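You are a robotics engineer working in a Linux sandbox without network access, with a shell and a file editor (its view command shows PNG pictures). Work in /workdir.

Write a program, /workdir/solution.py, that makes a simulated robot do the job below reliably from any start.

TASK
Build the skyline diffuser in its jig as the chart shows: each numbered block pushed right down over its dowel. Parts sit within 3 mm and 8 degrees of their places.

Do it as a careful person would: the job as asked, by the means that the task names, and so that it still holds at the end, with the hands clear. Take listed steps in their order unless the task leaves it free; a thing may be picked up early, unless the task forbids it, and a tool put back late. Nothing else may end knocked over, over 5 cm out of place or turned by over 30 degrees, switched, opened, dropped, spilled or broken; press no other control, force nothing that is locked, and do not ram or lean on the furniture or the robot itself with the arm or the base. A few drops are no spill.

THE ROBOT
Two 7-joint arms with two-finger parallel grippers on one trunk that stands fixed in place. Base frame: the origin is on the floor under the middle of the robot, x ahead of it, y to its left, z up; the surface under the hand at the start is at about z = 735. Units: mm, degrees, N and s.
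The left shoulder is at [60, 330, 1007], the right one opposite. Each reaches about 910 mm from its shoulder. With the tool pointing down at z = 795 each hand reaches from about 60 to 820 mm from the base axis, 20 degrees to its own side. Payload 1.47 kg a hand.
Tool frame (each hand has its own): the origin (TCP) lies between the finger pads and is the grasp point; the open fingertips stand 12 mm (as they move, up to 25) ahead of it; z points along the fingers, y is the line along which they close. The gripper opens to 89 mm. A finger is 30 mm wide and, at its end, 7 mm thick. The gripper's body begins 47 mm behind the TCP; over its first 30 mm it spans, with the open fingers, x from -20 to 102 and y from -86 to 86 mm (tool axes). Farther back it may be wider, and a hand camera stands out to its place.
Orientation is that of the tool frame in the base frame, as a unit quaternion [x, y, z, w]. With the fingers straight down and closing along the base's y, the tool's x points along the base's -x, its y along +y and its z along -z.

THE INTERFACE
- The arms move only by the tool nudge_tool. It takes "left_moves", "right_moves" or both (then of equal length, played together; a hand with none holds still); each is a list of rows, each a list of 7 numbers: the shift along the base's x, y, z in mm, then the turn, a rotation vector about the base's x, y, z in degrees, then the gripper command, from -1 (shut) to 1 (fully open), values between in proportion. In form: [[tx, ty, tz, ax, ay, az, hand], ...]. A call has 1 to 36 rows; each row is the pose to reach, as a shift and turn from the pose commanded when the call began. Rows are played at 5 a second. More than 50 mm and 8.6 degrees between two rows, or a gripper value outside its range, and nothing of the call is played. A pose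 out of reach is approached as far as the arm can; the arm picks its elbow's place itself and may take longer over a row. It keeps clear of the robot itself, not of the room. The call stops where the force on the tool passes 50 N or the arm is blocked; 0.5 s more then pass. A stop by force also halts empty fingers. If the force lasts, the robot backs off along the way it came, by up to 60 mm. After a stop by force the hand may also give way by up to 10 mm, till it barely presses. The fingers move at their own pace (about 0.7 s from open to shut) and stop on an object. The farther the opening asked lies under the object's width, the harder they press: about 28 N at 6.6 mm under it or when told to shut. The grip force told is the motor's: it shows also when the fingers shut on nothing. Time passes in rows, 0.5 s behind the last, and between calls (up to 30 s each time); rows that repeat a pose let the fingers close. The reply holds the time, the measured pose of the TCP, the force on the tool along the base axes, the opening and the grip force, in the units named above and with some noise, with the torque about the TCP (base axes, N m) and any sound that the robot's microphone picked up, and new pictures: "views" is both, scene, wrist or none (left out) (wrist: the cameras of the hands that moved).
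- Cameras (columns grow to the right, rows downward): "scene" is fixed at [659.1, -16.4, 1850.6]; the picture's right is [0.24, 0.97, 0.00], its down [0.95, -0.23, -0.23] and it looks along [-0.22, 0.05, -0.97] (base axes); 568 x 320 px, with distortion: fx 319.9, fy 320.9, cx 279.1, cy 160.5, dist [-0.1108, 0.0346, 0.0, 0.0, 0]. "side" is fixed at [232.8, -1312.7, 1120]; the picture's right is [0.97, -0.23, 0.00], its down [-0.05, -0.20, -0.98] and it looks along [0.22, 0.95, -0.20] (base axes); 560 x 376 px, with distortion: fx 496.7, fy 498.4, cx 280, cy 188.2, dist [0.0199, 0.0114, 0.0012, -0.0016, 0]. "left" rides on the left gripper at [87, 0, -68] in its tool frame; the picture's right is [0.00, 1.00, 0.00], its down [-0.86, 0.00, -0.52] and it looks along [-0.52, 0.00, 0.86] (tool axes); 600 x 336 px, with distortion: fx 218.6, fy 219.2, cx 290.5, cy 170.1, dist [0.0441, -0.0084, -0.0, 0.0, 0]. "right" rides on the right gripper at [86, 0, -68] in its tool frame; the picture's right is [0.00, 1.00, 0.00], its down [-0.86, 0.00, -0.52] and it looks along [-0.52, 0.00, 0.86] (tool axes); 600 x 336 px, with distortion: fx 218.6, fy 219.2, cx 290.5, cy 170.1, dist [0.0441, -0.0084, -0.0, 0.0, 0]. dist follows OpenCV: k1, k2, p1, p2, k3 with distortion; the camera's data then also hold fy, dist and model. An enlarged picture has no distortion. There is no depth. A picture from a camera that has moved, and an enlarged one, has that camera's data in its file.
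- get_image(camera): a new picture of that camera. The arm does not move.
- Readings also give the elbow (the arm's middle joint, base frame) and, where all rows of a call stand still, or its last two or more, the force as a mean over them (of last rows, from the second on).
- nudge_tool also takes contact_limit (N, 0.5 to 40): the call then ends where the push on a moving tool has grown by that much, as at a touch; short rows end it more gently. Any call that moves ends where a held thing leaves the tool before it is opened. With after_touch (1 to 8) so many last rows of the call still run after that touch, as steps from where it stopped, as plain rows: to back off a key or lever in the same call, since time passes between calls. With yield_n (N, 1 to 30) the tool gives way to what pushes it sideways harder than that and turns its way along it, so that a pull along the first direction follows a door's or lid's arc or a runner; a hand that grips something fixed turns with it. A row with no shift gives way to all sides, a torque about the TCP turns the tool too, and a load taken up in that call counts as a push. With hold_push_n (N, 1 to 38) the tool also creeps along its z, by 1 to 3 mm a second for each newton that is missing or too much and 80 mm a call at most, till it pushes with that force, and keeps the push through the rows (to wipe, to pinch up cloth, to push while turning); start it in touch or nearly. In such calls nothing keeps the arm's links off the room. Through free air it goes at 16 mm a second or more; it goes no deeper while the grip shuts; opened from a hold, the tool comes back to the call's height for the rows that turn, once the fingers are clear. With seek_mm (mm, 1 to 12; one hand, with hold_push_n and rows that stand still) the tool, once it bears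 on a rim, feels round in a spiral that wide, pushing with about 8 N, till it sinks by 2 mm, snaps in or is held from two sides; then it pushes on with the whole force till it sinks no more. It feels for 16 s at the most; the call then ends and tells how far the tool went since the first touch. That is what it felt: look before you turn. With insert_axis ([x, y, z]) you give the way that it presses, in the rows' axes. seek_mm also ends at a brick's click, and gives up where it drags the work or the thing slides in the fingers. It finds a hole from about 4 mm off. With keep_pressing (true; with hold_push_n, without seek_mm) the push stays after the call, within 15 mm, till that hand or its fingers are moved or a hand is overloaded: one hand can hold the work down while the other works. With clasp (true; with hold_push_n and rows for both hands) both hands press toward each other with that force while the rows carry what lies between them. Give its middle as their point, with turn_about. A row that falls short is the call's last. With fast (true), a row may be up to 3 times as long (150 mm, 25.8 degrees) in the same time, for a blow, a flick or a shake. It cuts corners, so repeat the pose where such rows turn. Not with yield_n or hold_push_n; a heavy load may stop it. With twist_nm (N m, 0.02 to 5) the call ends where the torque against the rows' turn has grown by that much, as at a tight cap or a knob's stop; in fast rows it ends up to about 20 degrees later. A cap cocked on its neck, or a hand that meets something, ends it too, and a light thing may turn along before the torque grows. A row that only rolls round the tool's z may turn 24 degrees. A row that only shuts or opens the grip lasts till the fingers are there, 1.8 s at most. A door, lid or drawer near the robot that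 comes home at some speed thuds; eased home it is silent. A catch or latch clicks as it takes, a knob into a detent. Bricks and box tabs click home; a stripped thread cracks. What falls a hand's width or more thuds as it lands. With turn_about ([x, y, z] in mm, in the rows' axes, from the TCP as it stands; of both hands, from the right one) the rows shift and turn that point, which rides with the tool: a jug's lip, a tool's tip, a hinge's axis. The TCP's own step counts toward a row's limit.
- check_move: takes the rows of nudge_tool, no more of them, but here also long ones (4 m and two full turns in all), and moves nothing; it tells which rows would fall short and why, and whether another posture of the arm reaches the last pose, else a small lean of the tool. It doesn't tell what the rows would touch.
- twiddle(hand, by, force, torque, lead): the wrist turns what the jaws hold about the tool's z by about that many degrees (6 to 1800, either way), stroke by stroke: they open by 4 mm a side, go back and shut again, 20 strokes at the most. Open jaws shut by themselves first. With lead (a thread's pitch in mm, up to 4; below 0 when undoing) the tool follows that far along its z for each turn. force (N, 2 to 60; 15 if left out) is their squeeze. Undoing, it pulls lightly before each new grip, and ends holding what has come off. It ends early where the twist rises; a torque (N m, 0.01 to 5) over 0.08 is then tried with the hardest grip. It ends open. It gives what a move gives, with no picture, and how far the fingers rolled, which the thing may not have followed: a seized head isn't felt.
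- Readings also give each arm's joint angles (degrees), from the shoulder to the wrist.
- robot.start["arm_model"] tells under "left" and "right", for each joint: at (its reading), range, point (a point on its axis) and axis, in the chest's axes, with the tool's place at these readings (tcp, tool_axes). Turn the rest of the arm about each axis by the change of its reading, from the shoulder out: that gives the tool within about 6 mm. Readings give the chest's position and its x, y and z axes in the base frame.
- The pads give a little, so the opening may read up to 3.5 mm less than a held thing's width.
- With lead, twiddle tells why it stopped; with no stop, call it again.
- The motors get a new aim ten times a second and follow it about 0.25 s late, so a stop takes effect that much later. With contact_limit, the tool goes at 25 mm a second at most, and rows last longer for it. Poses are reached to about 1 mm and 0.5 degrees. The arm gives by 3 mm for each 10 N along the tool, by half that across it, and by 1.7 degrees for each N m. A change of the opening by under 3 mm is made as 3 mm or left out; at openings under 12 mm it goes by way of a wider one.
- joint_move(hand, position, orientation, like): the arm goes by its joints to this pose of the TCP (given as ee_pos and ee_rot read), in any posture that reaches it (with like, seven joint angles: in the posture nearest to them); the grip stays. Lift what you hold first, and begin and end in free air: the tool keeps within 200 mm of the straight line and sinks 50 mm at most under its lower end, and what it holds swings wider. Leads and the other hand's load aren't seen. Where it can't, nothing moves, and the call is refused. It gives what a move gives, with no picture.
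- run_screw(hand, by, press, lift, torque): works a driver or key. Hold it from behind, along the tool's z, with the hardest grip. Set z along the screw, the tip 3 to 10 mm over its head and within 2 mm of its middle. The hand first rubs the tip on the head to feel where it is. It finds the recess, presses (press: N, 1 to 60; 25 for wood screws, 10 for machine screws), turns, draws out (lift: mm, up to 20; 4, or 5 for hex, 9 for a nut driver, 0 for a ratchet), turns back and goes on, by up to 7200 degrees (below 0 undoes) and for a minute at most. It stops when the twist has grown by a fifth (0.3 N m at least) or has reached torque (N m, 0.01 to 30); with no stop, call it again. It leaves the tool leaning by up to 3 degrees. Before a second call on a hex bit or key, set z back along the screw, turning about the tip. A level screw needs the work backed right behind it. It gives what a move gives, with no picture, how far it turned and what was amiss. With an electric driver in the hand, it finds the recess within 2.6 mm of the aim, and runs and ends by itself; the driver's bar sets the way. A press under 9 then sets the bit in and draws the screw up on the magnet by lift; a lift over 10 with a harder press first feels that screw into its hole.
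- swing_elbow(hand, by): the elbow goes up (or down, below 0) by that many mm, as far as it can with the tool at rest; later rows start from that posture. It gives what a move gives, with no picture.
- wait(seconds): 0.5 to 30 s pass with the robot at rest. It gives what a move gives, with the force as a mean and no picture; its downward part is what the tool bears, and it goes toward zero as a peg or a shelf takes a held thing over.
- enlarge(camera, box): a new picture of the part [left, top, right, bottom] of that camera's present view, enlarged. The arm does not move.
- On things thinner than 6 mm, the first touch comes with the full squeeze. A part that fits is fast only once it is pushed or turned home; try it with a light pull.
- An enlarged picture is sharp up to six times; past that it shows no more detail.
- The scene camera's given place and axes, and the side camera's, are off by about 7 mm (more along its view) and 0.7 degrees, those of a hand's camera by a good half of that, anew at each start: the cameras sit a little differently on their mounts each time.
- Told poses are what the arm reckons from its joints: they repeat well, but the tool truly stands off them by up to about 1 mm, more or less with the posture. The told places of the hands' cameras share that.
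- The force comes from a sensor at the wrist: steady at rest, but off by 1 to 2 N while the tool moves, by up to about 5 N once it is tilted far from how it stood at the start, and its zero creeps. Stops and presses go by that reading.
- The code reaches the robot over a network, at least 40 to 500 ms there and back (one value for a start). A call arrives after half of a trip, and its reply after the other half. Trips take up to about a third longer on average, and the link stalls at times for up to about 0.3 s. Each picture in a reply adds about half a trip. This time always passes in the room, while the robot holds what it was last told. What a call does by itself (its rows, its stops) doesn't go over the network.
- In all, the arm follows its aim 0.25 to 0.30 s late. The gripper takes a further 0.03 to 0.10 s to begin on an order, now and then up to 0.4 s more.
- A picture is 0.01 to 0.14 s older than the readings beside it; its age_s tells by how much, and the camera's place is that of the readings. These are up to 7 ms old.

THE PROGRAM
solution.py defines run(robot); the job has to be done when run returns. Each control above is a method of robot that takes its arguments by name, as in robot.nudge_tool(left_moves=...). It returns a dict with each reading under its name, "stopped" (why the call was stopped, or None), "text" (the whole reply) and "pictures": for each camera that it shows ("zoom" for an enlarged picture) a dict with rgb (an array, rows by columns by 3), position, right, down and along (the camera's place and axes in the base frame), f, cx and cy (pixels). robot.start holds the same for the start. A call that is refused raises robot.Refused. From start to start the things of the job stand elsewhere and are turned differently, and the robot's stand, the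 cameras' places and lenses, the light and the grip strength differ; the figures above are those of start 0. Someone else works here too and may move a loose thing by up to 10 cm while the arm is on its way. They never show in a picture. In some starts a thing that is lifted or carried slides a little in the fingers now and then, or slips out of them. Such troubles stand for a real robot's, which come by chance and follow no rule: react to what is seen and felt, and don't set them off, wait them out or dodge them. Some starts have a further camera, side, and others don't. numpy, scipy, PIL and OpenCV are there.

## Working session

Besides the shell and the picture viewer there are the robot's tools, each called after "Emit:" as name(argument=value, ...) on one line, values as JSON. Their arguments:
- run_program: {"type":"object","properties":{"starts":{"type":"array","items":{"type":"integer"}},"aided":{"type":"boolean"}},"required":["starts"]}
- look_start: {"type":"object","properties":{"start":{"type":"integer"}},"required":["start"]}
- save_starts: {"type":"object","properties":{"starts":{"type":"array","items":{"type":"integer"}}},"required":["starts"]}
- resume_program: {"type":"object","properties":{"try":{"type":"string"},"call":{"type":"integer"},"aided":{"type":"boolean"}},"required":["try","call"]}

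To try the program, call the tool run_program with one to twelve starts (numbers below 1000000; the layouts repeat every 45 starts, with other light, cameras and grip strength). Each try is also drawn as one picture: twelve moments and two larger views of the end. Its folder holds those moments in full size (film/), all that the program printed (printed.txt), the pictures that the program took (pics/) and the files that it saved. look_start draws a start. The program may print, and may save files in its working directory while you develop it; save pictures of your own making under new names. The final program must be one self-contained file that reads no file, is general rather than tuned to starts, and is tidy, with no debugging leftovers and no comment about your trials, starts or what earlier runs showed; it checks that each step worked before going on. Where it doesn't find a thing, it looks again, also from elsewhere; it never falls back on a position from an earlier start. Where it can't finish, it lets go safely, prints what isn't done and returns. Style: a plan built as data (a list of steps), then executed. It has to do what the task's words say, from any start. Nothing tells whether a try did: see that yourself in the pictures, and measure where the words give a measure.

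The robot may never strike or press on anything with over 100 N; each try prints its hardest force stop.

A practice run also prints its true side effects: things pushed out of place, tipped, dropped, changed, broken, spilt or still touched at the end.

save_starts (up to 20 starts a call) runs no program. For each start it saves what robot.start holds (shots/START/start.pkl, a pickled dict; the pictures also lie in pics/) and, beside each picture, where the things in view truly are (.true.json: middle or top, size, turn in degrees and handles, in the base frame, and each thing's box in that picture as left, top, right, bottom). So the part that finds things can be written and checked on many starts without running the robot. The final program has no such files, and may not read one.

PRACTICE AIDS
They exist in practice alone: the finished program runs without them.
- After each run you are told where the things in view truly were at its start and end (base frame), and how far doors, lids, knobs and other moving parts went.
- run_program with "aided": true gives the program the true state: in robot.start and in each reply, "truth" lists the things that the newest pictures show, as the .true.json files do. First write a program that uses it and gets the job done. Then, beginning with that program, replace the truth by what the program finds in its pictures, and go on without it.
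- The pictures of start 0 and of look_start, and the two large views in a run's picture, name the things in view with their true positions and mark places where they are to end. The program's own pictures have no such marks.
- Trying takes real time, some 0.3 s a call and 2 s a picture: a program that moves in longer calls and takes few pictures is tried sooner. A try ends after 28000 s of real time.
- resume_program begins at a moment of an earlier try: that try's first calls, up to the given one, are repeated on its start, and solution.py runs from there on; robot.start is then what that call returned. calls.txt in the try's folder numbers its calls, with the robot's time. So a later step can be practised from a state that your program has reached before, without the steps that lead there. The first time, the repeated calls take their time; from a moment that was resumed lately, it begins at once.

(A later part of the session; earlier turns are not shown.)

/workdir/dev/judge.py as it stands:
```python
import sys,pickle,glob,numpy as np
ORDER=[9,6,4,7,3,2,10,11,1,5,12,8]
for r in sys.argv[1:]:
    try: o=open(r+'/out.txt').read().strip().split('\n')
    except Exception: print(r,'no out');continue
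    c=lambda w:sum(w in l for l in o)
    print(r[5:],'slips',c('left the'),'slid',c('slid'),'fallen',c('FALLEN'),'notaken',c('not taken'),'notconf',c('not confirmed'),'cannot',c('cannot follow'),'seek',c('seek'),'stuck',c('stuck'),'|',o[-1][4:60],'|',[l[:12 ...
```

Emit:
run_program(starts=[124,125,126,127,128,129,130,131,132,133,134,135], aided=true)

```text
start 124: the program ran to its end; ended at 687 s after 465 calls; force stops 0; side effects: none; picture: runs/025_start124/film.png
truly, at the start (base frame, mm): birch diffuser block middle [383.0, 122.0, 790.0], turned 102.0 degrees; birch diffuser block middle [415.0, -34.0, 750.0], turned 105.0 degrees; walnut diffuser block middle [401.0, -119.0, 785.0], turned 20.0 degrees; cherry diffuser block middle [428.0, -290.0, 755.0], turned 165.0 degrees; oak diffuser block middle [513.0, -343.0, 780.0], turned -97.0 degrees; oak diffuser block middle [469.0, -461.0, 760.0], turned 13.0 degrees; oak diffuser block middle [585.0, 169.0, 800.0], turned -112.0 degrees; walnut diffuser block middle [584.0, 34.0, 805.0], turned -76.0 degrees; cherry diffuser block middle [675.0, -5.0, 795.0], turned 168.0 degrees; birch diffuser block middle [617.0, -313.0, 770.0], turned -145.0 degrees; walnut diffuser block middle [554.0, -453.0, 765.0], turned -88.0 degrees; cherry diffuser block middle [554.0, -576.0, 775.0], turned 102.0 degrees; diffuser board middle [555.0, -170.0, 747.0], turned -90.0 degrees; leaflet middle [841.0, 70.0, 868.0], turned 90.0 degrees; diffuser chart middle [815.0, -403.0, 868.0], turned -103.0 degrees
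truly, at the end (base frame, mm): birch diffuser block middle [608.0, -108.0, 802.0], turned 89.0 degrees; birch diffuser block middle [525.0, -108.0, 762.0], turned 90.0 degrees; walnut diffuser block middle [524.0, -233.0, 797.0], turned 0.0 degrees; cherry diffuser block middle [566.0, -149.0, 767.0], turned 180.0 degrees; oak diffuser block middle [608.0, -233.0, 792.0], turned -180.0 degrees; oak diffuser block middle [566.0, -108.0, 772.0], turned 90.0 degrees; oak diffuser block middle [566.0, -233.0, 812.0], turned -90.0 degrees; walnut diffuser block middle [524.0, -191.0, 817.0], turned -90.0 degrees; cherry diffuser block middle [566.0, -191.0, 807.0], turned -180.0 degrees; birch diffuser block middle [524.0, -149.0, 782.0], turned 180.0 degrees; walnut diffuser block middle [608.0, -191.0, 777.0], turned -90.0 degrees; cherry diffuser block middle [608.0, -150.0, 787.0], turned -180.0 degrees
truly, parts that move: brown spares box inner wall turns from 90 (shut) to 0 (open) degrees: -0 at the start, -0 to -0 on the way, -0 at the end
465   inspect 12 [0.9 0.2 0.9] -0.2
466 cpu 42 s, calls 466, test drops 2

start 125: the program ran to its end; ended at 1245 s after 717 calls; force stops 0; side effects: none; picture: runs/025_start125/film.png
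truly, at the start (base frame, mm): birch diffuser block middle [578.0, 328.0, 790.0], turned 145.0 degrees; birch diffuser block middle [681.0, 148.0, 750.0], turned -121.0 degrees; walnut diffuser block middle [519.0, 98.0, 785.0], turned -90.0 degrees; cherry diffuser block middle [502.0, -118.0, 755.0], turned 50.0 degrees; oak diffuser block middle [510.0, -217.0, 780.0], turned 159.0 degrees; oak diffuser block middle [636.0, -474.0, 760.0], turned 105.0 degrees; oak diffuser block middle [782.0, 236.0, 800.0], turned -133.0 degrees; walnut diffuser block middle [653.0, 228.0, 805.0], turned -56.0 degrees; cherry diffuser block middle [695.0, 71.0, 795.0], turned -174.0 degrees; birch diffuser block middle [700.0, -235.0, 770.0], turned -124.0 degrees; walnut diffuser block middle [581.0, -382.0, 765.0], turned -161.0 degrees; cherry diffuser block middle [717.0, -455.0, 775.0], turned -44.0 degrees; diffuser board middle [655.0, -70.0, 747.0], turned -90.0 degrees
truly, at the end (base frame, mm): birch diffuser block middle [708.0, -7.0, 802.0], turned 0.0 degrees; birch diffuser block middle [625.0, -7.0, 762.0], turned -180.0 degrees; walnut diffuser block middle [625.0, -132.0, 797.0], turned -90.0 degrees; cherry diffuser block middle [666.0, -48.0, 767.0], turned 90.0 degrees; oak diffuser block middle [708.0, -132.0, 792.0], turned -180.0 degrees; oak diffuser block middle [666.0, -7.0, 772.0], turned -180.0 degrees; oak diffuser block middle [666.0, -132.0, 812.0], turned 180.0 degrees; walnut diffuser block middle [624.0, -90.0, 817.0], turned -90.0 degrees; cherry diffuser block middle [666.0, -90.0, 807.0], turned -180.0 degrees; birch diffuser block middle [625.0, -48.0, 782.0], turned -90.0 degrees; walnut diffuser block middle [708.0, -90.0, 777.0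], turned -180.0 degrees; cherry diffuser block middle [708.0, -49.0, 787.0], turned 0.0 degrees
truly, parts that move: brown spares box inner wall turns from 90 (shut) to 0 (open) degrees: -0 at the start, -0 to -0 on the way, -0 at the end
717   inspect 12 [ 0.9 -0.5  2.1] 0.1
718 cpu 55 s, calls 718, test drops 2

start 126: the program ran to its end; ended at 1367 s after 944 calls; force stops 0; side effects: none; picture: runs/025_start126/film.png
truly, at the start (base frame, mm): birch diffuser block middle [554.0, 286.0, 790.0], turned -80.0 degrees; birch diffuser block middle [415.0, 172.0, 750.0], turned -54.0 degrees; walnut diffuser block middle [461.0, 80.0, 785.0], turned 129.0 degrees; cherry diffuser block middle [424.0, -153.0, 755.0], turned 158.0 degrees; oak diffuser block middle [536.0, -231.0, 780.0], turned 56.0 degrees; oak diffuser block middle [393.0, -467.0, 760.0], turned -1.0 degrees; oak diffuser block middle [422.0, 259.0, 800.0], turned -175.0 degrees; walnut diffuser block middle [655.0, 156.0, 805.0], turned 176.0 degrees; cherry diffuser block middle [688.0, 26.0, 795.0], turned 86.0 degrees; birch diffuser block middle [654.0, -209.0, 770.0], turned 155.0 degrees; walnut diffuser block middle [538.0, -366.0, 765.0], turned 5.0 degrees; cherry diffuser block middle [583.0, -428.0, 775.0], turned -97.0 degrees; diffuser board middle [555.0, -70.0, 747.0], turned -90.0 degrees; diffuser chart middle [814.0, -293.0, 868.0], turned -93.0 degrees
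truly, at the end (base frame, mm): birch diffuser block middle [607.0, -7.0, 802.0], turned -180.0 degrees; birch diffuser block middle [524.0, -8.0, 762.0], turned -88.0 degrees; walnut diffuser block middle [524.0, -133.0, 797.0], turned 95.0 degrees; cherry diffuser block middle [566.0, -49.0, 767.0], turned -178.0 degrees; oak diffuser block middle [608.0, -132.0, 792.0], turned 94.0 degrees; oak diffuser block middle [565.0, -8.0, 772.0], turned 92.0 degrees; oak diffuser block middle [566.0, -132.0, 812.0], turned -180.0 degrees; walnut diffuser block middle [524.0, -91.0, 817.0], turned -179.0 degrees; cherry diffuser block middle [565.0, -91.0, 807.0], turned -178.0 degrees; birch diffuser block middle [524.0, -49.0, 782.0], turned 177.0 degrees; walnut diffuser block middle [608.0, -91.0, 777.0], turned -86.0 degrees; cherry diffuser block middle [608.0, -50.0, 787.0], turned -88.0 degrees
truly, parts that move: brown spares box inner wall turns from 90 (shut) to 0 (open) degrees: -0 at the start, -0 to -0 on the way, -0 at the end; brown spares box wall top turns from 90 (shut) to 0 (open) degrees: -0 at the start, -0 to -0 on the way, -0 at the end
944   inspect 12 [-0.9  0.8 -0.1] 0.1
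945 cpu 86 s, calls 945, test drops 2

start 127: the program ran to its end; ended at 1111 s after 741 calls; force stops 0; side effects: none; picture: runs/025_start127/film.png
truly, at the start (base frame, mm): birch diffuser block middle [506.0, 334.0, 790.0], turned -11.0 degrees; birch diffuser block middle [542.0, 201.0, 750.0], turned -92.0 degrees; walnut diffuser block middle [506.0, 96.0, 785.0], turned -164.0 degrees; cherry diffuser block middle [556.0, -257.0, 755.0], turned 117.0 degrees; oak diffuser block middle [652.0, -345.0, 780.0], turned 166.0 degrees; oak diffuser block middle [507.0, -405.0, 760.0], turned -50.0 degrees; oak diffuser block middle [585.0, 299.0, 800.0], turned -133.0 degrees; walnut diffuser block middle [674.0, 145.0, 805.0], turned -75.0 degrees; cherry diffuser block middle [691.0, 223.0, 795.0], turned 98.0 degrees; birch diffuser block middle [615.0, -187.0, 770.0], turned 138.0 degrees; walnut diffuser block middle [724.0, -202.0, 765.0], turned 139.0 degrees; cherry diffuser block middle [687.0, -453.0, 775.0], turned -85.0 degrees; diffuser board middle [655.0, -20.0, 747.0], turned -90.0 degrees
truly, at the end (base frame, mm): birch diffuser block middle [707.0, 43.0, 802.0], turned 1.0 degrees; birch diffuser block middle [625.0, 43.0, 762.0], turned 1.0 degrees; walnut diffuser block middle [625.0, -81.0, 797.0], turned -180.0 degrees; cherry diffuser block middle [666.0, 2.0, 767.0], turned 91.0 degrees; oak diffuser block middle [708.0, -81.0, 792.0], turned -179.0 degrees; oak diffuser block middle [666.0, 43.0, 772.0], turned 1.0 degrees; oak diffuser block middle [666.0, -82.0, 812.0], turned -180.0 degrees; walnut diffuser block middle [624.0, -40.0, 817.0], turned -90.0 degrees; cherry diffuser block middle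 [666.0, -40.0, 807.0], turned -89.0 degrees; birch diffuser block middle [624.0, 1.0, 782.0], turned 0.0 degrees; walnut diffuser block middle [708.0, -40.0, 777.0], turned 90.0 degrees; cherry diffuser block middle [708.0, 2.0, 787.0], turned 1.0 degrees
truly, parts that move: brown spares box inner wall turns from 90 (shut) to 0 (open) degrees: -0 at the start, -0 to -0 on the way, -0 at the end
741   inspect 12 [-0.6  0.8  0.1] -0.1
742 cpu 60 s, calls 742, test drops 2

start 128: the program ran to its end; ended at 1396 s after 869 calls; force stops 0; side effects: none; picture: runs/025_start128/film.png
truly, at the start (base frame, mm): birch diffuser block middle [464.0, 404.0, 790.0], turned 20.0 degrees; birch diffuser block middle [450.0, 296.0, 750.0], turned 150.0 degrees; walnut diffuser block middle [647.0, 197.0, 785.0], turned -87.0 degrees; cherry diffuser block middle [454.0, -46.0, 755.0], turned -49.0 degrees; oak diffuser block middle [513.0, -232.0, 780.0], turned -112.0 degrees; oak diffuser block middle [554.0, -378.0, 760.0], turned -57.0 degrees; oak diffuser block middle [736.0, 367.0, 800.0], turned -45.0 degrees; walnut diffuser block middle [585.0, 306.0, 805.0], turned -108.0 degrees; cherry diffuser block middle [709.0, 264.0, 795.0], turned -174.0 degrees; birch diffuser block middle [639.0, -162.0, 770.0], turned -108.0 degrees; walnut diffuser block middle [707.0, -182.0, 765.0], turned 97.0 degrees; cherry diffuser block middle [649.0, -301.0, 775.0], turned -6.0 degrees; diffuser board middle [605.0, 30.0, 747.0], turned -90.0 degrees
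truly, at the end (base frame, mm): birch diffuser block middle [658.0, 93.0, 802.0], turned 0.0 degrees; birch diffuser block middle [574.0, 92.0, 762.0], turned 180.0 degrees; walnut diffuser block middle [574.0, -32.0, 797.0], turned -90.0 degrees; cherry diffuser block middle [616.0, 51.0, 767.0], turned -92.0 degrees; oak diffuser block middle [658.0, -32.0, 792.0], turned -90.0 degrees; oak diffuser block middle [616.0, 93.0, 772.0], turned -180.0 degrees; oak diffuser block middle [616.0, -32.0, 812.0], turned -90.0 degrees; walnut diffuser block middle [574.0, 9.0, 817.0], turned -89.0 degrees; cherry diffuser block middle [616.0, 9.0, 807.0], turned 90.0 degrees; birch diffuser block middle [574.0, 51.0, 782.0], turned -90.0 degrees; walnut diffuser block middle [658.0, 10.0, 777.0], turned 90.0 degrees; cherry diffuser block middle [658.0, 51.0, 787.0], turned 0.0 degrees; binding post pack middle [540.0, -605.0, 746.0], turned -86.0 degrees
truly, parts that move: brown spares box inner wall turns from 90 (shut) to 0 (open) degrees: -0 at the start, -0 to -0 on the way, -0 at the end; brown spares box wall top turns from 90 (shut) to 0 (open) degrees: -0 at the start, -0 to -0 on the way, -0 at the end
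869   inspect 12 [ 0.8 -2.8  1.5] 0.3
870 cpu 72 s, calls 870, test drops 2

start 129: the program ran to its end; ended at 1064 s after 718 calls; force stops 0; side effects: none; picture: runs/025_start129/film.png
truly, at the start (base frame, mm): birch diffuser block middle [636.0, 393.0, 790.0], turned 173.0 degrees; birch diffuser block middle [445.0, 281.0, 750.0], turned -163.0 degrees; walnut diffuser block middle [517.0, 202.0, 785.0], turned -106.0 degrees; cherry diffuser block middle [495.0, -169.0, 755.0], turned -104.0 degrees; oak diffuser block middle [598.0, -108.0, 780.0], turned -67.0 degrees; oak diffuser block middle [534.0, -321.0, 760.0], turned 7.0 degrees; oak diffuser block middle [750.0, 333.0, 800.0], turned 159.0 degrees; walnut diffuser block middle [615.0, 222.0, 805.0], turned -51.0 degrees; cherry diffuser block middle [694.0, 237.0, 795.0], turned 156.0 degrees; birch diffuser block middle [681.0, -106.0, 770.0], turned -78.0 degrees; walnut diffuser block middle [578.0, -210.0, 765.0], turned -57.0 degrees; cherry diffuser block middle [662.0, -294.0, 775.0], turned -69.0 degrees; diffuser board middle [605.0, 30.0, 747.0], turned -90.0 degrees
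truly, at the end (base frame, mm): birch diffuser block middle [658.0, 93.0, 802.0], turned 91.0 degrees; birch diffuser block middle [574.0, 93.0, 762.0], turned -179.0 degrees; walnut diffuser block middle [574.0, -32.0, 797.0], turned -89.0 degrees; cherry diffuser block middle [616.0, 52.0, 767.0], turned -90.0 degrees; oak diffuser block middle [658.0, -32.0, 792.0], turned -89.0 degrees; oak diffuser block middle [615.0, 93.0, 772.0], turned -2.0 degrees; oak diffuser block middle [616.0, -32.0, 812.0], turned -89.0 degrees; walnut diffuser block middle [574.0, 10.0, 817.0], turned 0.0 degrees; cherry diffuser block middle [616.0, 10.0, 807.0], turned 179.0 degrees; birch diffuser block middle [575.0, 51.0, 782.0], turned -90.0 degrees; walnut diffuser block middle [657.0, 10.0, 777.0], turned -89.0 degrees; cherry diffuser block middle [657.0, 51.0, 787.0], turned -89.0 degrees; binding post pack middle [540.0, -605.0, 746.0], turned -86.0 degrees
truly, parts that move: brown spares box inner wall turns from 90 (shut) to 0 (open) degrees: -0 at the start, -0 to -0 on the way, -0 at the end
718   inspect 12 [ 2.4 -0.5  2.3] -0.6
719 cpu 71 s, calls 719, test drops 2

start 130: the program ran to its end; ended at 1613 s after 870 calls; force stops 0; side effects: none; picture: runs/025_start130/film.png
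truly, at the start (base frame, mm): birch diffuser block middle [571.0, 298.0, 790.0], turned 7.0 degrees; birch diffuser block middle [418.0, 108.0, 750.0], turned -23.0 degrees; walnut diffuser block middle [356.0, 29.0, 785.0], turned 105.0 degrees; cherry diffuser block middle [450.0, -289.0, 755.0], turned -56.0 degrees; oak diffuser block middle [474.0, -399.0, 780.0], turned 168.0 degrees; oak diffuser block middle [483.0, -518.0, 760.0], turned 175.0 degrees; oak diffuser block middle [537.0, 210.0, 800.0], turned -140.0 degrees; walnut diffuser block middle [586.0, 103.0, 805.0], turned -90.0 degrees; cherry diffuser block middle [516.0, 45.0, 795.0], turned 65.0 degrees; birch diffuser block middle [580.0, -266.0, 770.0], turned -74.0 degrees; walnut diffuser block middle [571.0, -340.0, 765.0], turned -125.0 degrees; cherry diffuser block middle [569.0, -486.0, 775.0], turned -89.0 degrees; diffuser chart middle [755.0, -368.0, 868.0], turned -79.0 degrees; diffuser board middle [505.0, -120.0, 747.0], turned -90.0 degrees
truly, at the end (base frame, mm): birch diffuser block middle [558.0, -58.0, 802.0], turned 1.0 degrees; birch diffuser block middle [474.0, -58.0, 762.0], turned -89.0 degrees; walnut diffuser block middle [475.0, -183.0, 797.0], turned 91.0 degrees; cherry diffuser block middle [516.0, -100.0, 767.0], turned -88.0 degrees; oak diffuser block middle [558.0, -183.0, 792.0], turned 91.0 degrees; oak diffuser block middle [516.0, -58.0, 772.0], turned -88.0 degrees; oak diffuser block middle [516.0, -183.0, 812.0], turned -88.0 degrees; walnut diffuser block middle [475.0, -142.0, 817.0], turned -89.0 degrees; cherry diffuser block middle [516.0, -141.0, 807.0], turned 92.0 degrees; birch diffuser block middle [474.0, -100.0, 782.0], turned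 -90.0 degrees; walnut diffuser block middle [557.0, -141.0, 777.0], turned -89.0 degrees; cherry diffuser block middle [557.0, -100.0, 787.0], turned 3.0 degrees
truly, parts that move: brown spares box inner wall turns from 90 (shut) to 0 (open) degrees: -0 at the start, -0 to -0 on the way, -0 at the end; brown spares box wall top turns from 90 (shut) to 0 (open) degrees: -0 at the start, -0 to -0 on the way, -0 at the end
870   inspect 12 [-1.  -1.   0.7] 0.3
871 cpu 75 s, calls 871, test drops 1

start 131: the program ran to its end; ended at 1187 s after 823 calls; force stops 0; side effects: none; picture: runs/025_start131/film.png
truly, at the start (base frame, mm): birch diffuser block middle [587.0, 299.0, 790.0], turned -116.0 degrees; birch diffuser block middle [575.0, 230.0, 750.0], turned -113.0 degrees; walnut diffuser block middle [424.0, 214.0, 785.0], turned 44.0 degrees; cherry diffuser block middle [430.0, -91.0, 755.0], turned 61.0 degrees; oak diffuser block middle [542.0, -338.0, 780.0], turned -119.0 degrees; oak diffuser block middle [509.0, -430.0, 760.0], turned -6.0 degrees; oak diffuser block middle [527.0, 382.0, 800.0], turned -19.0 degrees; walnut diffuser block middle [666.0, 248.0, 805.0], turned -123.0 degrees; cherry diffuser block middle [700.0, 113.0, 795.0], turned -88.0 degrees; birch diffuser block middle [642.0, -172.0, 770.0], turned -70.0 degrees; walnut diffuser block middle [587.0, -251.0, 765.0], turned 14.0 degrees; cherry diffuser block middle [699.0, -394.0, 775.0], turned 149.0 degrees; diffuser board middle [605.0, -20.0, 747.0], turned -90.0 degrees; diffuser chart middle [859.0, -236.0, 868.0], turned -91.0 degrees
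truly, at the end (base frame, mm): birch diffuser block middle [657.0, 42.0, 802.0], turned 180.0 degrees; birch diffuser block middle [573.0, 41.0, 762.0], turned -90.0 degrees; walnut diffuser block middle [574.0, -83.0, 797.0], turned 1.0 degrees; cherry diffuser block middle [616.0, 0.0, 767.0], turned 89.0 degrees; oak diffuser block middle [656.0, -83.0, 792.0], turned -89.0 degrees; oak diffuser block middle [616.0, 42.0, 772.0], turned -180.0 degrees; oak diffuser block middle [527.0, 382.0, 800.0], turned -19.0 degrees; walnut diffuser block middle [504.0, 219.0, 805.0], turned -90.0 degrees; cherry diffuser block middle [810.0, 186.0, 758.0], turned -107.0 degrees; birch diffuser block middle [574.0, 0.0, 782.0], turned -89.0 degrees; walnut diffuser block middle [657.0, -42.0, 777.0], turned 1.0 degrees; cherry diffuser block middle [657.0, -1.0, 787.0], turned -179.0 degrees
truly, parts that move: brown spares box inner wall turns from 90 (shut) to 0 (open) degrees: -0 at the start, -0 to -0 on the way, -0 at the end
824 Not done: seat block 10, seat block 11, seat block 12, check all blocks, take the hands away
824 cpu 111 s, calls 824, test drops 2

start 132: the program ran to its end; ended at 823 s after 549 calls; force stops 0; side effects: none; picture: runs/025_start132/film.png
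truly, at the start (base frame, mm): birch diffuser block middle [518.0, 216.0, 790.0], turned -148.0 degrees; birch diffuser block middle [535.0, 50.0, 750.0], turned -133.0 degrees; walnut diffuser block middle [528.0, -27.0, 785.0], turned -136.0 degrees; cherry diffuser block middle [545.0, -364.0, 755.0], turned -37.0 degrees; oak diffuser block middle [658.0, -502.0, 780.0], turned -109.0 degrees; oak diffuser block middle [654.0, -587.0, 760.0], turned 30.0 degrees; oak diffuser block middle [709.0, 240.0, 800.0], turned 68.0 degrees; walnut diffuser block middle [785.0, 67.0, 805.0], turned -125.0 degrees; cherry diffuser block middle [674.0, 24.0, 795.0], turned -152.0 degrees; birch diffuser block middle [714.0, -342.0, 770.0], turned 117.0 degrees; walnut diffuser block middle [729.0, -411.0, 765.0], turned -104.0 degrees; cherry diffuser block middle [753.0, -558.0, 775.0], turned -180.0 degrees; binding post pack middle [590.0, -805.0, 746.0], turned -86.0 degrees; diffuser board middle [655.0, -170.0, 747.0], turned -90.0 degrees
truly, at the end (base frame, mm): birch diffuser block middle [708.0, -107.0, 802.0], turned -89.0 degrees; birch diffuser block middle [624.0, -107.0, 762.0], turned -89.0 degrees; walnut diffuser block middle [624.0, -231.0, 797.0], turned -177.0 degrees; cherry diffuser block middle [666.0, -149.0, 767.0], turned 2.0 degrees; oak diffuser block middle [708.0, -232.0, 792.0], turned -179.0 degrees; oak diffuser block middle [666.0, -106.0, 772.0], turned 96.0 degrees; oak diffuser block middle [666.0, -232.0, 812.0], turned 90.0 degrees; walnut diffuser block middle [912.0, 14.0, 808.0], turned -89.0 degrees; cherry diffuser block middle [666.0, -190.0, 807.0], turned 1.0 degrees; birch diffuser block middle [624.0, -148.0, 782.0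], turned 90.0 degrees; walnut diffuser block middle [708.0, -190.0, 777.0], turned -89.0 degrees; cherry diffuser block middle [708.0, -149.0, 787.0], turned -89.0 degrees
truly, parts that move: brown spares box inner wall turns from 90 (shut) to 0 (open) degrees: -0 at the start, -0 to -0 on the way, -0 at the end
550 Not done: seat block 12, check all blocks, take the hands away
550 cpu 55 s, calls 550, test drops 2

start 133: the program ran to its end; ended at 1457 s after 1036 calls; force stops 0; side effects: none; picture: runs/025_start133/film.png
truly, at the start (base frame, mm): birch diffuser block middle [507.0, 249.0, 790.0], turned 2.0 degrees; birch diffuser block middle [403.0, 143.0, 750.0], turned -110.0 degrees; walnut diffuser block middle [503.0, 97.0, 785.0], turned -77.0 degrees; cherry diffuser block middle [394.0, -157.0, 755.0], turned -64.0 degrees; oak diffuser block middle [464.0, -327.0, 780.0], turned -69.0 degrees; oak diffuser block middle [535.0, -501.0, 760.0], turned 118.0 degrees; oak diffuser block middle [647.0, 238.0, 800.0], turned 16.0 degrees; walnut diffuser block middle [579.0, 212.0, 805.0], turned -97.0 degrees; cherry diffuser block middle [598.0, 94.0, 795.0], turned -7.0 degrees; birch diffuser block middle [618.0, -223.0, 770.0], turned 162.0 degrees; walnut diffuser block middle [548.0, -265.0, 765.0], turned 68.0 degrees; cherry diffuser block middle [604.0, -394.0, 775.0], turned 11.0 degrees; diffuser board middle [555.0, -70.0, 747.0], turned -90.0 degrees; diffuser chart middle [839.0, -286.0, 868.0], turned -91.0 degrees
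truly, at the end (base frame, mm): birch diffuser block middle [608.0, -7.0, 802.0], turned 0.0 degrees; birch diffuser block middle [525.0, -7.0, 762.0], turned -90.0 degrees; walnut diffuser block middle [525.0, -132.0, 797.0], turned -90.0 degrees; cherry diffuser block middle [566.0, -49.0, 767.0], turned -90.0 degrees; oak diffuser block middle [608.0, -132.0, 792.0], turned 180.0 degrees; oak diffuser block middle [566.0, -7.0, 772.0], turned -180.0 degrees; oak diffuser block middle [566.0, -132.0, 812.0], turned 90.0 degrees; walnut diffuser block middle [524.0, -91.0, 817.0], turned -90.0 degrees; cherry diffuser block middle [566.0, -91.0, 807.0], turned -90.0 degrees; birch diffuser block middle [524.0, -49.0, 782.0], turned 180.0 degrees; walnut diffuser block middle [608.0, -90.0, 777.0], turned 0.0 degrees; cherry diffuser block middle [608.0, -49.0, 787.0], turned 90.0 degrees
truly, parts that move: brown spares box inner wall turns from 90 (shut) to 0 (open) degrees: -0 at the start, -0 to -0 on the way, -0 at the end; brown spares box wall top turns from 90 (shut) to 0 (open) degrees: -0 at the start, -0 to -0 on the way, -0 at the end
1036   inspect 12 [ 0.7 -0.6  1.6] -0.3
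1037 cpu 89 s, calls 1037, test drops 2

start 134: the program ran to its end; ended at 953 s after 605 calls; force stops 0; side effects: none; picture: runs/025_start134/film.png
truly, at the start (base frame, mm): birch diffuser block middle [637.0, 333.0, 790.0], turned 153.0 degrees; birch diffuser block middle [489.0, 199.0, 750.0], turned -66.0 degrees; walnut diffuser block middle [423.0, 84.0, 785.0], turned -82.0 degrees; cherry diffuser block middle [419.0, -141.0, 755.0], turned -63.0 degrees; oak diffuser block middle [539.0, -376.0, 780.0], turned 11.0 degrees; oak diffuser block middle [563.0, -471.0, 760.0], turned 163.0 degrees; oak diffuser block middle [719.0, 278.0, 800.0], turned -152.0 degrees; walnut diffuser block middle [647.0, 205.0, 805.0], turned -58.0 degrees; cherry diffuser block middle [706.0, 86.0, 795.0], turned -101.0 degrees; birch diffuser block middle [606.0, -242.0, 770.0], turned 26.0 degrees; walnut diffuser block middle [661.0, -349.0, 765.0], turned -64.0 degrees; cherry diffuser block middle [710.0, -477.0, 775.0], turned 146.0 degrees; diffuser board middle [605.0, -70.0, 747.0], turned -90.0 degrees
truly, at the end (base frame, mm): birch diffuser block middle [658.0, -6.0, 802.0], turned -179.0 degrees; birch diffuser block middle [575.0, -7.0, 762.0], turned -90.0 degrees; walnut diffuser block middle [574.0, -132.0, 797.0], turned -90.0 degrees; cherry diffuser block middle [616.0, -48.0, 767.0], turned -89.0 degrees; oak diffuser block middle [657.0, -131.0, 792.0], turned 90.0 degrees; oak diffuser block middle [616.0, -7.0, 772.0], turned -179.0 degrees; oak diffuser block middle [616.0, -131.0, 812.0], turned 0.0 degrees; walnut diffuser block middle [575.0, -90.0, 817.0], turned -90.0 degrees; cherry diffuser block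 middle [616.0, -90.0, 807.0], turned 1.0 degrees; birch diffuser block middle [575.0, -49.0, 782.0], turned -2.0 degrees; walnut diffuser block middle [658.0, -90.0, 777.0], turned -89.0 degrees; cherry diffuser block middle [657.0, -48.0, 787.0], turned -86.0 degrees
truly, parts that move: brown spares box inner wall turns from 90 (shut) to 0 (open) degrees: -0 at the start, -0 to -0 on the way, -0 at the end
605   inspect 12 [0.7 0.2 1.3] -0.3
606 cpu 54 s, calls 606, test drops 2

start 135: the program ran to its end; ended at 1101 s after 786 calls; force stops 0; side effects: none; picture: runs/025_start135/film.png
truly, at the start (base frame, mm): birch diffuser block middle [476.0, 369.0, 790.0], turned -6.0 degrees; birch diffuser block middle [471.0, 213.0, 750.0], turned 107.0 degrees; walnut diffuser block middle [382.0, 168.0, 785.0], turned -100.0 degrees; cherry diffuser block middle [331.0, -96.0, 755.0], turned 148.0 degrees; oak diffuser block middle [400.0, -268.0, 780.0], turned -81.0 degrees; oak diffuser block middle [424.0, -439.0, 760.0], turned 97.0 degrees; oak diffuser block middle [559.0, 405.0, 800.0], turned -110.0 degrees; walnut diffuser block middle [548.0, 265.0, 805.0], turned 161.0 degrees; cherry diffuser block middle [548.0, 127.0, 795.0], turned -21.0 degrees; birch diffuser block middle [492.0, -203.0, 770.0], turned 145.0 degrees; walnut diffuser block middle [532.0, -320.0, 765.0], turned -53.0 degrees; cherry diffuser block middle [463.0, -329.0, 775.0], turned -90.0 degrees; diffuser board middle [505.0, -20.0, 747.0], turned -90.0 degrees; diffuser chart middle [755.0, -270.0, 868.0], turned -82.0 degrees; leaflet middle [791.0, 220.0, 868.0], turned 90.0 degrees
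truly, at the end (base frame, mm): birch diffuser block middle [557.0, 43.0, 802.0], turned -90.0 degrees; birch diffuser block middle [474.0, 43.0, 762.0], turned 91.0 degrees; walnut diffuser block middle [474.0, -82.0, 797.0], turned -90.0 degrees; cherry diffuser block middle [516.0, 2.0, 767.0], turned 180.0 degrees; oak diffuser block middle [558.0, -82.0, 792.0], turned 90.0 degrees; oak diffuser block middle [516.0, 43.0, 772.0], turned -179.0 degrees; oak diffuser block middle [559.0, 405.0, 800.0], turned -110.0 degrees; walnut diffuser block middle [548.0, 265.0, 805.0], turned 161.0 degrees; cherry diffuser block middle [722.0, 141.0, 758.0], turned 178.0 degrees; birch diffuser block middle [474.0, 2.0, 782.0], turned -180.0 degrees; walnut diffuser block middle [558.0, -40.0, 777.0], turned -89.0 degrees; cherry diffuser block middle [558.0, 2.0, 787.0], turned -89.0 degrees; binding post pack middle [440.0, -655.0, 746.0], turned -86.0 degrees
truly, parts that move: brown spares box inner wall turns from 90 (shut) to 0 (open) degrees: -0 at the start, -0 to -0 on the way, -0 at the end
787 Not done: seat block 10, seat block 11, seat block 12, check all blocks, take the hands away
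787 cpu 89 s, calls 787, test drops 2
```

```bash
cd /workdir; python3 dev/judge.py runs/025_*; for r in 131 132 135; do echo == $r; grep -v "is off by\|unwind\|as known\|inspect" runs/025_start$r/out.txt | tail -22 | cut -c1-170; done; grep -c "DRAG" runs/025_*/out.txt; grep "MEANS" runs/025_*/out.txt | grep "True)"
```

```text
025_start124 slips 0 slid 3 fallen 2 notaken 1 notconf 1 cannot 0 seek 1 stuck 0 | cpu 42 s, calls 466, test drops 2 | []
025_start125 slips 0 slid 0 fallen 5 notaken 0 notconf 3 cannot 0 seek 0 stuck 0 | cpu 55 s, calls 718, test drops 2 | []
025_start126 slips 3 slid 2 fallen 6 notaken 0 notconf 3 cannot 0 seek 6 stuck 0 | cpu 86 s, calls 945, test drops 2 | []
025_start127 slips 0 slid 1 fallen 5 notaken 1 notconf 2 cannot 0 seek 0 stuck 0 | cpu 60 s, calls 742, test drops 2 | []
025_start128 slips 4 slid 3 fallen 6 notaken 0 notconf 1 cannot 0 seek 0 stuck 0 | cpu 72 s, calls 870, test drops 2 | []
025_start129 slips 2 slid 0 fallen 4 notaken 0 notconf 3 cannot 0 seek 0 stuck 0 | cpu 71 s, calls 719, test drops 2 | []
025_start130 slips 4 slid 7 fallen 7 notaken 0 notconf 2 cannot 0 seek 3 stuck 0 | cpu 75 s, calls 871, test drops 1 | []
025_start131 slips 0 slid 2 fallen 10 notaken 1 notconf 1 cannot 0 seek 1 stuck 0 | cpu 111 s, calls 824, test drops 2 | ['729 Could not seat block 10: no way was found to bring block 10 to its dowel', '776 Could not seat block 10: no way was found to bring block 10 to its dowel', '822 Could not seat block 10: no way was found to bring block 10 to its dowel']
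025_start132 slips 0 slid 1 fallen 3 notaken 0 notconf 0 cannot 0 seek 0 stuck 0 | cpu 55 s, calls 550, test drops 2 | ['518 Could not seat block 12: no way was found to bring block 12 to its dowel', '532 Could not seat block 12: no way was found to bring block 12 to its dowel', '549 Could not seat block 12: no way was found to bring block 12 to its dowel']
025_start133 slips 5 slid 2 fallen 10 notaken 0 notconf 4 cannot 0 seek 0 stuck 0 |  cpu 89 s, calls 1037, test drops 2 | []
025_start134 slips 0 slid 1 fallen 3 notaken 0 notconf 3 cannot 0 seek 0 stuck 0 | cpu 54 s, calls 606, test drops 2 | []
025_start135 slips 0 slid 1 fallen 10 notaken 0 notconf 0 cannot 0 seek 0 stuck 0 | cpu 89 s, calls 787, test drops 2 | ['700 Could not seat block 10: no way was found to bring block 10 to its dowel', '743 Could not seat block 10: no way was found to bring block 10 to its dowel', '786 Could not seat block 10: no way was found to bring block 10 to its dowel']
== 131
657   fit 10 [825.  154.  756.6] [-1.    0.08 -0.04] up [-0.1  -0.99 -0.04] shares 0.92 0.00 0.04
657   truth 10 [824.0, 156.0, 758.0] yaw -94.0 tilt 90 ERR [ 1.  -2.  -1.4] lean 92
657   MEANS (2, True, False)
657 move 12 left cost 2 lean 0>0 from [667. 246. 805.] [0. 0. 1.] to [504. 218. 805.] [0. 0. 1.]
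672   MEANS (2, True, False)
672 DRAG 10 left cost 40 lean 45>45 from [825. 154. 757.] [-1.   0.1 -0. ] to [698. 384. 759.] [-1.   0.1 -0. ]
675   touch [0.5 0.1 2.9]
680   dragged to [  69.1 -125.5  -25.1]
717 FALLEN [10]
729   fit 10 [811.4 183.2 756.2] [-0.95  0.31 -0.02] up [-0.99  0.14 -0.02] shares 0.95 0.00 0.03
729   truth 10 [810.0, 186.0, 758.0] yaw -107.0 tilt 90 ERR [ 1.4 -2.8 -1.8] lean 91
729 Could not seat block 10: no way was found to bring block 10 to its dowel
764 FALLEN [10]
776   fit 10 [811.4 183.2 756.3] [-0.95  0.31 -0.02] up [ 0.99 -0.13 -0.02] shares 0.95 0.00 0.02
776   truth 10 [810.0, 186.0, 758.0] yaw -107.0 tilt 90 ERR [ 1.4 -2.8 -1.7] lean 91
776 Could not seat block 10: no way was found to bring block 10 to its dowel
810 FALLEN [10]
822   fit 10 [811.4 183.4 756.6] [-0.95  0.31 -0.02] up [-0.13 -0.99 -0.02] shares 0.96 0.00 0.01
822   truth 10 [810.0, 186.0, 758.0] yaw -107.0 tilt 90 ERR [ 1.4 -2.6 -1.4] lean 91
822 Could not seat block 10: no way was found to bring block 10 to its dowel
824 Not done: seat block 10, seat block 11, seat block 12, check all blocks, take the hands away
824 cpu 111 s, calls 824, test drops 2
== 132
307   fit 7 [ 640.2 -265.4  767.2] [-0.06  0.94  0.33] up [0.   0.94 0.33] shares 0.82 0.01 -0.06
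307   truth 7 [640.0, -266.0, 769.0] yaw -177.0 tilt 70 ERR [ 0.2  0.6 -1.8] lean 70
307 move 7 right cost 11 lean 10>60 from [ 640. -265.  767.] [-0.1  0.9  0.3] to [ 524. -341.  780.] [0. 0. 1.]
320 move 7 right cost 6 lean 0>0 from [ 524. -342.  780.] [0. 0. 1.] to [ 709. -231.  792.] [0. 0. 1.]
336 move 8 right cost 2 lean 0>0 from [528. -26. 785.] [0. 0. 1.] to [ 625. -232.  797.] [0. 0. 1.]
352 move 9 right cost 12 lean 30>30 from [518. 217. 790.] [0. 0. 1.] to [ 707. -105.  802.] [0. 0. 1.]
368 move 10 right cost 5 lean 15>15 from [673.  23. 795.] [0. 0. 1.] to [ 666. -190.  807.] [0. 0. 1.]
379 Block 10: TEST DROP at [664.8, -137.0, 984.6]
415 FALLEN [10]
437   fit 10 [539.7 -61.2 760.3] [-0.95 -0.31 -0.1 ] up [ 1.   -0.03 -0.1 ] shares 0.79 0.01 -0.05
437   truth 10 [540.0, -62.0, 762.0] yaw -73.0 tilt 97 ERR [-0.3  0.8 -1.7] lean 95
437 move 10 left cost 17 lean 36>60 from [540. -61. 760.] [-0.9 -0.3 -0.1] to [520. -10. 795.] [0. 0. 1.]
448   slid [ 0.7 -0.1 -0.9] -0.5
453 move 10 right cost 1 lean 0>0 from [520. -10. 795.] [0. 0. 1.] to [ 666. -190.  807.] [0. 0. 1.]
471 move 11 right cost 54 lean 60>60 from [710. 241. 800.] [0. 0. 1.] to [ 667. -232.  812.] [0. 0. 1.]
487 move 12 left cost 15 lean 45>45 from [786.  68. 805.] [0. 0. 1.] to [ 624. -190.  817.] [0. 0. 1.]
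499 TEST TOPPLE 12 [868.  13. 881.]
518 Could not seat block 12: no way was found to bring block 12 to its dowel
532 Could not seat block 12: no way was found to bring block 12 to its dowel
549 Could not seat block 12: no way was found to bring block 12 to its dowel
550 Not done: seat block 12, check all blocks, take the hands away
550 cpu 55 s, calls 550, test drops 2
== 135
606   dragged to [245.6 -44.  -21.9]
641 FALLEN [10]
650   fit 10 [723.7 140.9 757.4] [-0.99  0.11 -0.04] up [ 0.12  0.99 -0.04] shares 0.88 0.00 0.05
650   truth 10 [722.0, 141.0, 758.0] yaw 178.0 tilt 90 ERR [ 1.7 -0.1 -0.6] lean 92
650   MEANS (2, True, False)
650 DRAG 10 left cost 133 lean 45>45 from [724. 141. 757.] [-1.   0.1 -0. ] to [429. 193. 760.] [-1.   0.1 -0. ]
653   touch [ 0.2 -0.5  1.8]
655   dragged to [245.  -42.9 -14.2]
691 FALLEN [10]
700   fit 10 [723.7 141.  757.2] [-0.99  0.11 -0.04] up [-0.13 -0.99 -0.04] shares 0.88 0.00 0.05
700   truth 10 [722.0, 141.0, 758.0] yaw 178.0 tilt 90 ERR [ 1.7  0.  -0.8] lean 92
700 Could not seat block 10: no way was found to bring block 10 to its dowel
734 FALLEN [10]
743   fit 10 [723.8 140.7 757.2] [-0.99  0.11 -0.04] up [-0.11 -0.99 -0.04] shares 0.88 0.00 0.05
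743   truth 10 [722.0, 141.0, 758.0] yaw 178.0 tilt 90 ERR [ 1.8 -0.3 -0.8] lean 92
743 Could not seat block 10: no way was found to bring block 10 to its dowel
777 FALLEN [10]
786   fit 10 [723.6 140.7 757.2] [-0.99  0.11 -0.04] up [ 0.99 -0.11 -0.04] shares 0.88 0.00 0.05
786   truth 10 [722.0, 141.0, 758.0] yaw 178.0 tilt 90 ERR [ 1.6 -0.3 -0.8] lean 92
786 Could not seat block 10: no way was found to bring block 10 to its dowel
787 Not done: seat block 10, seat block 11, seat block 12, check all blocks, take the hands away
787 cpu 89 s, calls 787, test drops 2
runs/025_start124/out.txt:0
runs/025_start125/out.txt:0
runs/025_start126/out.txt:1
runs/025_start127/out.txt:1
runs/025_start128/out.txt:0
runs/025_start129/out.txt:0
runs/025_start130/out.txt:1
runs/025_start131/out.txt:5
runs/025_start132/out.txt:1
runs/025_start133/out.txt:3
runs/025_start134/out.txt:0
runs/025_start135/out.txt:5
runs/025_start129/out.txt:618   MEANS (2, False, True)
```

```bash
cd /workdir; grep -h "DRAG\|touch\|dragged to\|TOPPLE\|truth" runs/025_start{126,127,130,131,132,133,135}/out.txt | grep -A4 -B1 "DRAG" | cut -c1-150; sed -n '/^618/,$p' runs/025_start129/out.txt | grep -v inspect | cut -c1-150
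```

```text
497   truth 9 [754.0, 357.0, 758.0] yaw 172.0 tilt 90 ERR [ 0.5  1.1 -1.6] lean 90
497 DRAG 9 left cost 15 lean 20>20 from [754. 358. 756.] [-1.   0.2  0. ] to [592. 287. 757.] [-1.   0.2  0. ]
500   touch [ 0.2  0.  -1.2]
508   dragged to [-1.7 -0.7 -2.7]
568   truth 9 [595.0, 289.0, 755.0] yaw 173.0 tilt 90 ERR [-0.2 -0.7  0. ] lean 90
669   truth 9 [541.0, 119.0, 755.0] yaw 32.0 tilt 90 ERR [-0.  -0.8  0. ] lean 90
--
583   truth 10 [851.0, 267.0, 758.0] yaw -166.0 tilt 90 ERR [2.1 0.1 1. ] lean 90
583 DRAG 10 left cost 22 lean 20>20 from [853. 267. 759.] [-0.9 -0.4  0. ] to [719. 258. 755.] [-0.9 -0.4  0. ]
586   touch [-0.3  0.  -3.3]
592   dragged to [ 0.  -0.1 -0.2]
647   truth 10 [717.0, 259.0, 755.0] yaw -159.0 tilt 90 ERR [ 0.9 -0.8  0. ] lean 90
239   truth 7 [521.0, -396.0, 755.0] yaw -17.0 tilt 90 ERR [ 0.1 -0.8  0. ] lean 90
--
630   truth 11 [707.0, 177.0, 758.0] yaw -104.0 tilt 90 ERR [ 1.2  2.6 -3. ] lean 90
630 DRAG 11 left cost 19 lean 20>20 from [708. 180. 755.] [-1.   0.2  0. ] to [488. 216. 755.] [-1.   0.2  0. ]
633   touch [0.4 0.1 0.3]
642   dragged to [-0.6  0.4 -0.7]
702   truth 11 [488.0, 214.0, 755.0] yaw -103.0 tilt 90 ERR [1.3 2.  0. ] lean 90
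790   truth 11 [628.0, -96.0, 797.0] yaw 2.0 tilt 140 ERR [-1.5 -1.3 -0.3] lean 139
--
451   truth 10 [830.0, 160.0, 758.0] yaw -91.0 tilt 90 ERR [ 0.4 -1.8 -1.2] lean 92
451 DRAG 10 left cost 47 lean 60>60 from [830. 158. 757.] [-1.  0. -0.] to [426. 176. 760.] [-1.  0. -0.]
454   touch [0.6 0.5 2.6]
458   dragged to [309.2 -13.9 -13.8]
503   truth 10 [829.0, 160.0, 758.0] yaw -90.0 tilt 90 ERR [ 1.6 -1.3 -1.3] lean 92
503 DRAG 10 left cost 147 lean 60>60 from [831. 159. 757.] [-1.  0. -0.] to [426. 176. 760.] [-1.  0. -0.]
506   touch [0.7 0.2 3. ]
510   dragged to [309.  -13.3 -14.6]
555   truth 10 [824.0, 155.0, 758.0] yaw -96.0 tilt 90 ERR [ 0.5 -1.2 -1.2] lean 92
555 DRAG 10 left cost 16 lean 45>45 from [825. 154. 757.] [-1.   0.1 -0. ] to [702. 140. 759.] [-1.   0.1 -0. ]
558   touch [0.7 0.2 2.4]
561   dragged to [ 48.3   4.4 -14.7]
606   truth 10 [824.0, 155.0, 758.0] yaw -95.0 tilt 90 ERR [ 1.2 -1.6 -1.5] lean 92
606 DRAG 10 left cost 116 lean 45>45 from [825. 153. 756.] [-1.   0.1 -0. ] to [702. 140. 759.] [-1.   0.1 -0. ]
609   touch [ 0.6 -0.   2.9]
612   dragged to [ 49.6   5.7 -15.1]
657   truth 10 [824.0, 156.0, 758.0] yaw -94.0 tilt 90 ERR [ 1.  -2.  -1.4] lean 92
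672 DRAG 10 left cost 40 lean 45>45 from [825. 154. 757.] [-1.   0.1 -0. ] to [698. 384. 759.] [-1.   0.1 -0. ]
675   touch [0.5 0.1 2.9]
680   dragged to [  69.1 -125.5  -25.1]
729   truth 10 [810.0, 186.0, 758.0] yaw -107.0 tilt 90 ERR [ 1.4 -2.8 -1.8] lean 91
776   truth 10 [810.0, 186.0, 758.0] yaw -107.0 tilt 90 ERR [ 1.4 -2.8 -1.7] lean 91
--
244   truth 7 [647.0, -237.0, 773.0] yaw -168.0 tilt 90 ERR [ 0.1  0.2 -0.3] lean 90
244 DRAG 7 right cost 24 lean 0>0 from [ 647. -237.  773.] [-0.2  1.  -0. ] to [ 526. -507.  762.] [-0.2  1.  -0. ]
247   touch [ 0.4 -0.5  0.4]
251   dragged to [ 81.  179.5 -21.7]
307   truth 7 [640.0, -266.0, 769.0] yaw -177.0 tilt 70 ERR [ 0.2  0.6 -1.8] lean 70
437   truth 10 [540.0, -62.0, 762.0] yaw -73.0 tilt 97 ERR [-0.3  0.8 -1.7] lean 95
--
505   truth 9 [765.0, 340.0, 758.0] yaw 80.0 tilt 90 ERR [ 1.6 -1.1 -3. ] lean 90
505 DRAG 9 left cost 39 lean 20>20 from [767. 339. 755.] [-1.   0.2  0. ] to [530. 297. 755.] [-1.   0.2  0. ]
508   touch [0.5 0.2 2. ]
511   dragged to [165.6  29.3 -23.6]
556   truth 9 [762.0, 339.0, 758.0] yaw 82.0 tilt 90 ERR [ 1.  -1.3 -3. ] lean 90
556 DRAG 9 left cost 39 lean 20>20 from [763. 338. 755.] [-1.   0.1  0. ] to [527. 296. 755.] [-1.   0.1  0. ]
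559   touch [ 1.1 -0.1  2.1]
562   dragged to [165.3  29.6 -23.2]
611   truth 9 [765.0, 340.0, 758.0] yaw 84.0 tilt 90 ERR [ 1.5 -2.1 -0.7] lean 91
611 DRAG 9 left cost 43 lean 20>20 from [767. 338. 757.] [-1.   0.1 -0. ] to [527. 338. 758.] [-1.   0.1 -0. ]
614   touch [ 0.8 -0.1  0.5]
618   dragged to [144.2   0.  -23.1]
665   truth 9 [734.0, 339.0, 757.0] yaw 84.0 tilt 93 ERR [ 0.8 -0.9 -2. ] lean 90
721   truth 9 [742.0, 340.0, 758.0] yaw 83.0 tilt 93 ERR [ 1.2 -1.9 -3. ] lean 90
--
448   truth 10 [719.0, 140.0, 758.0] yaw 179.0 tilt 90 ERR [ 0.8 -0.1 -0.8] lean 92
448 DRAG 10 left cost 26 lean 20>20 from [720. 140. 757.] [-1.   0.1 -0. ] to [429. 193. 759.] [-1.   0.1 -0. ]
451   touch [ 0.4 -0.6  1.8]
453   dragged to [242.9 -43.6 -18. ]
498   truth 10 [719.0, 140.0, 758.0] yaw 179.0 tilt 90 ERR [ 1.  -0.1 -0.7] lean 92
498 DRAG 10 left cost 26 lean 20>20 from [720. 140. 757.] [-1.   0.1 -0. ] to [429. 193. 759.] [-1.   0.1 -0. ]
501   touch [ 1.2 -0.2  2.1]
503   dragged to [243.2 -44.1 -15.1]
550   truth 10 [719.0, 140.0, 758.0] yaw 179.0 tilt 90 ERR [ 1.6 -0.  -0.6] lean 92
550 DRAG 10 left cost 33 lean 45>45 from [721. 140. 757.] [-1.   0.1 -0. ] to [429. 193. 759.] [-1.   0.1 -0. ]
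553   touch [0.5 0.5 1.9]
555   dragged to [242.8 -43.7 -14.5]
600   truth 10 [722.0, 139.0, 758.0] yaw 178.0 tilt 90 ERR [ 0.9  0.5 -0.6] lean 92
600 DRAG 10 right cost 34 lean 45>45 from [723. 140. 757.] [-1.   0.1 -0. ] to [429. 193. 759.] [-1.   0.1 -0. ]
604   touch [0.9 0.6 1.6]
606   dragged to [245.6 -44.  -21.9]
650   truth 10 [722.0, 141.0, 758.0] yaw 178.0 tilt 90 ERR [ 1.7 -0.1 -0.6] lean 92
650 DRAG 10 left cost 133 lean 45>45 from [724. 141. 757.] [-1.   0.1 -0. ] to [429. 193. 760.] [-1.   0.1 -0. ]
653   touch [ 0.2 -0.5  1.8]
655   dragged to [245.  -42.9 -14.2]
700   truth 10 [722.0, 141.0, 758.0] yaw 178.0 tilt 90 ERR [ 1.7  0.  -0.8] lean 92
743   truth 10 [722.0, 141.0, 758.0] yaw 178.0 tilt 90 ERR [ 1.8 -0.3 -0.8] lean 92
618   fit 12 [725.7  76.  799.6] [ 0.46  0.4  -0.8 ] up [-0.01  0.61 -0.8 ] shares 0.67 0.02 -0.10
618   truth 12 [724.0, 76.0, 802.0] yaw -49.0 tilt 142 ERR [ 1.7  0.  -2.4] lean 143
618   MEANS (2, False, True)
618 move 9 left cost 8 lean 30>30 from [658.  93. 802.] [0. 0. 1.] to [492. 212. 790.] [0. 0. 1.]
635 move 12 left cost 41 lean 7>60 from [726.  76. 800.] [ 0.5  0.4 -0.8] to [451.  67. 755.] [0. 1. 0.]
641   as known 0.73 0.00
651   as known 0.91 0.02
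651 move 9 left cost 3 lean 15>15 from [492. 212. 790.] [0. 0. 1.] to [657.  95. 802.] [0. 0. 1.]
653 unwind left [ 40. -68. -33. 139. -36.  89.  18.]
670   9 is off by [-1.1  0.1 -0.2] -0.4
670 move 12 left cost 12 lean 30>60 from [451.  67. 755.] [0. 1. 0.] to [451.  67. 805.] [0. 0. 1.]
674   as known 0.92 0.03
682   not confirmed 12
683 unwind left [ 32. -64. -31. 140. -31.  84.  12.]
687 move 12 left cost 1 lean 0>0 from [446.  66. 805.] [0. 0. 1.] to [574.  10. 817.] [0. 0. 1.]
704   12 is off by [ 0.8  1.  -0.2] -0.0
719 cpu 71 s, calls 719, test drops 2
```

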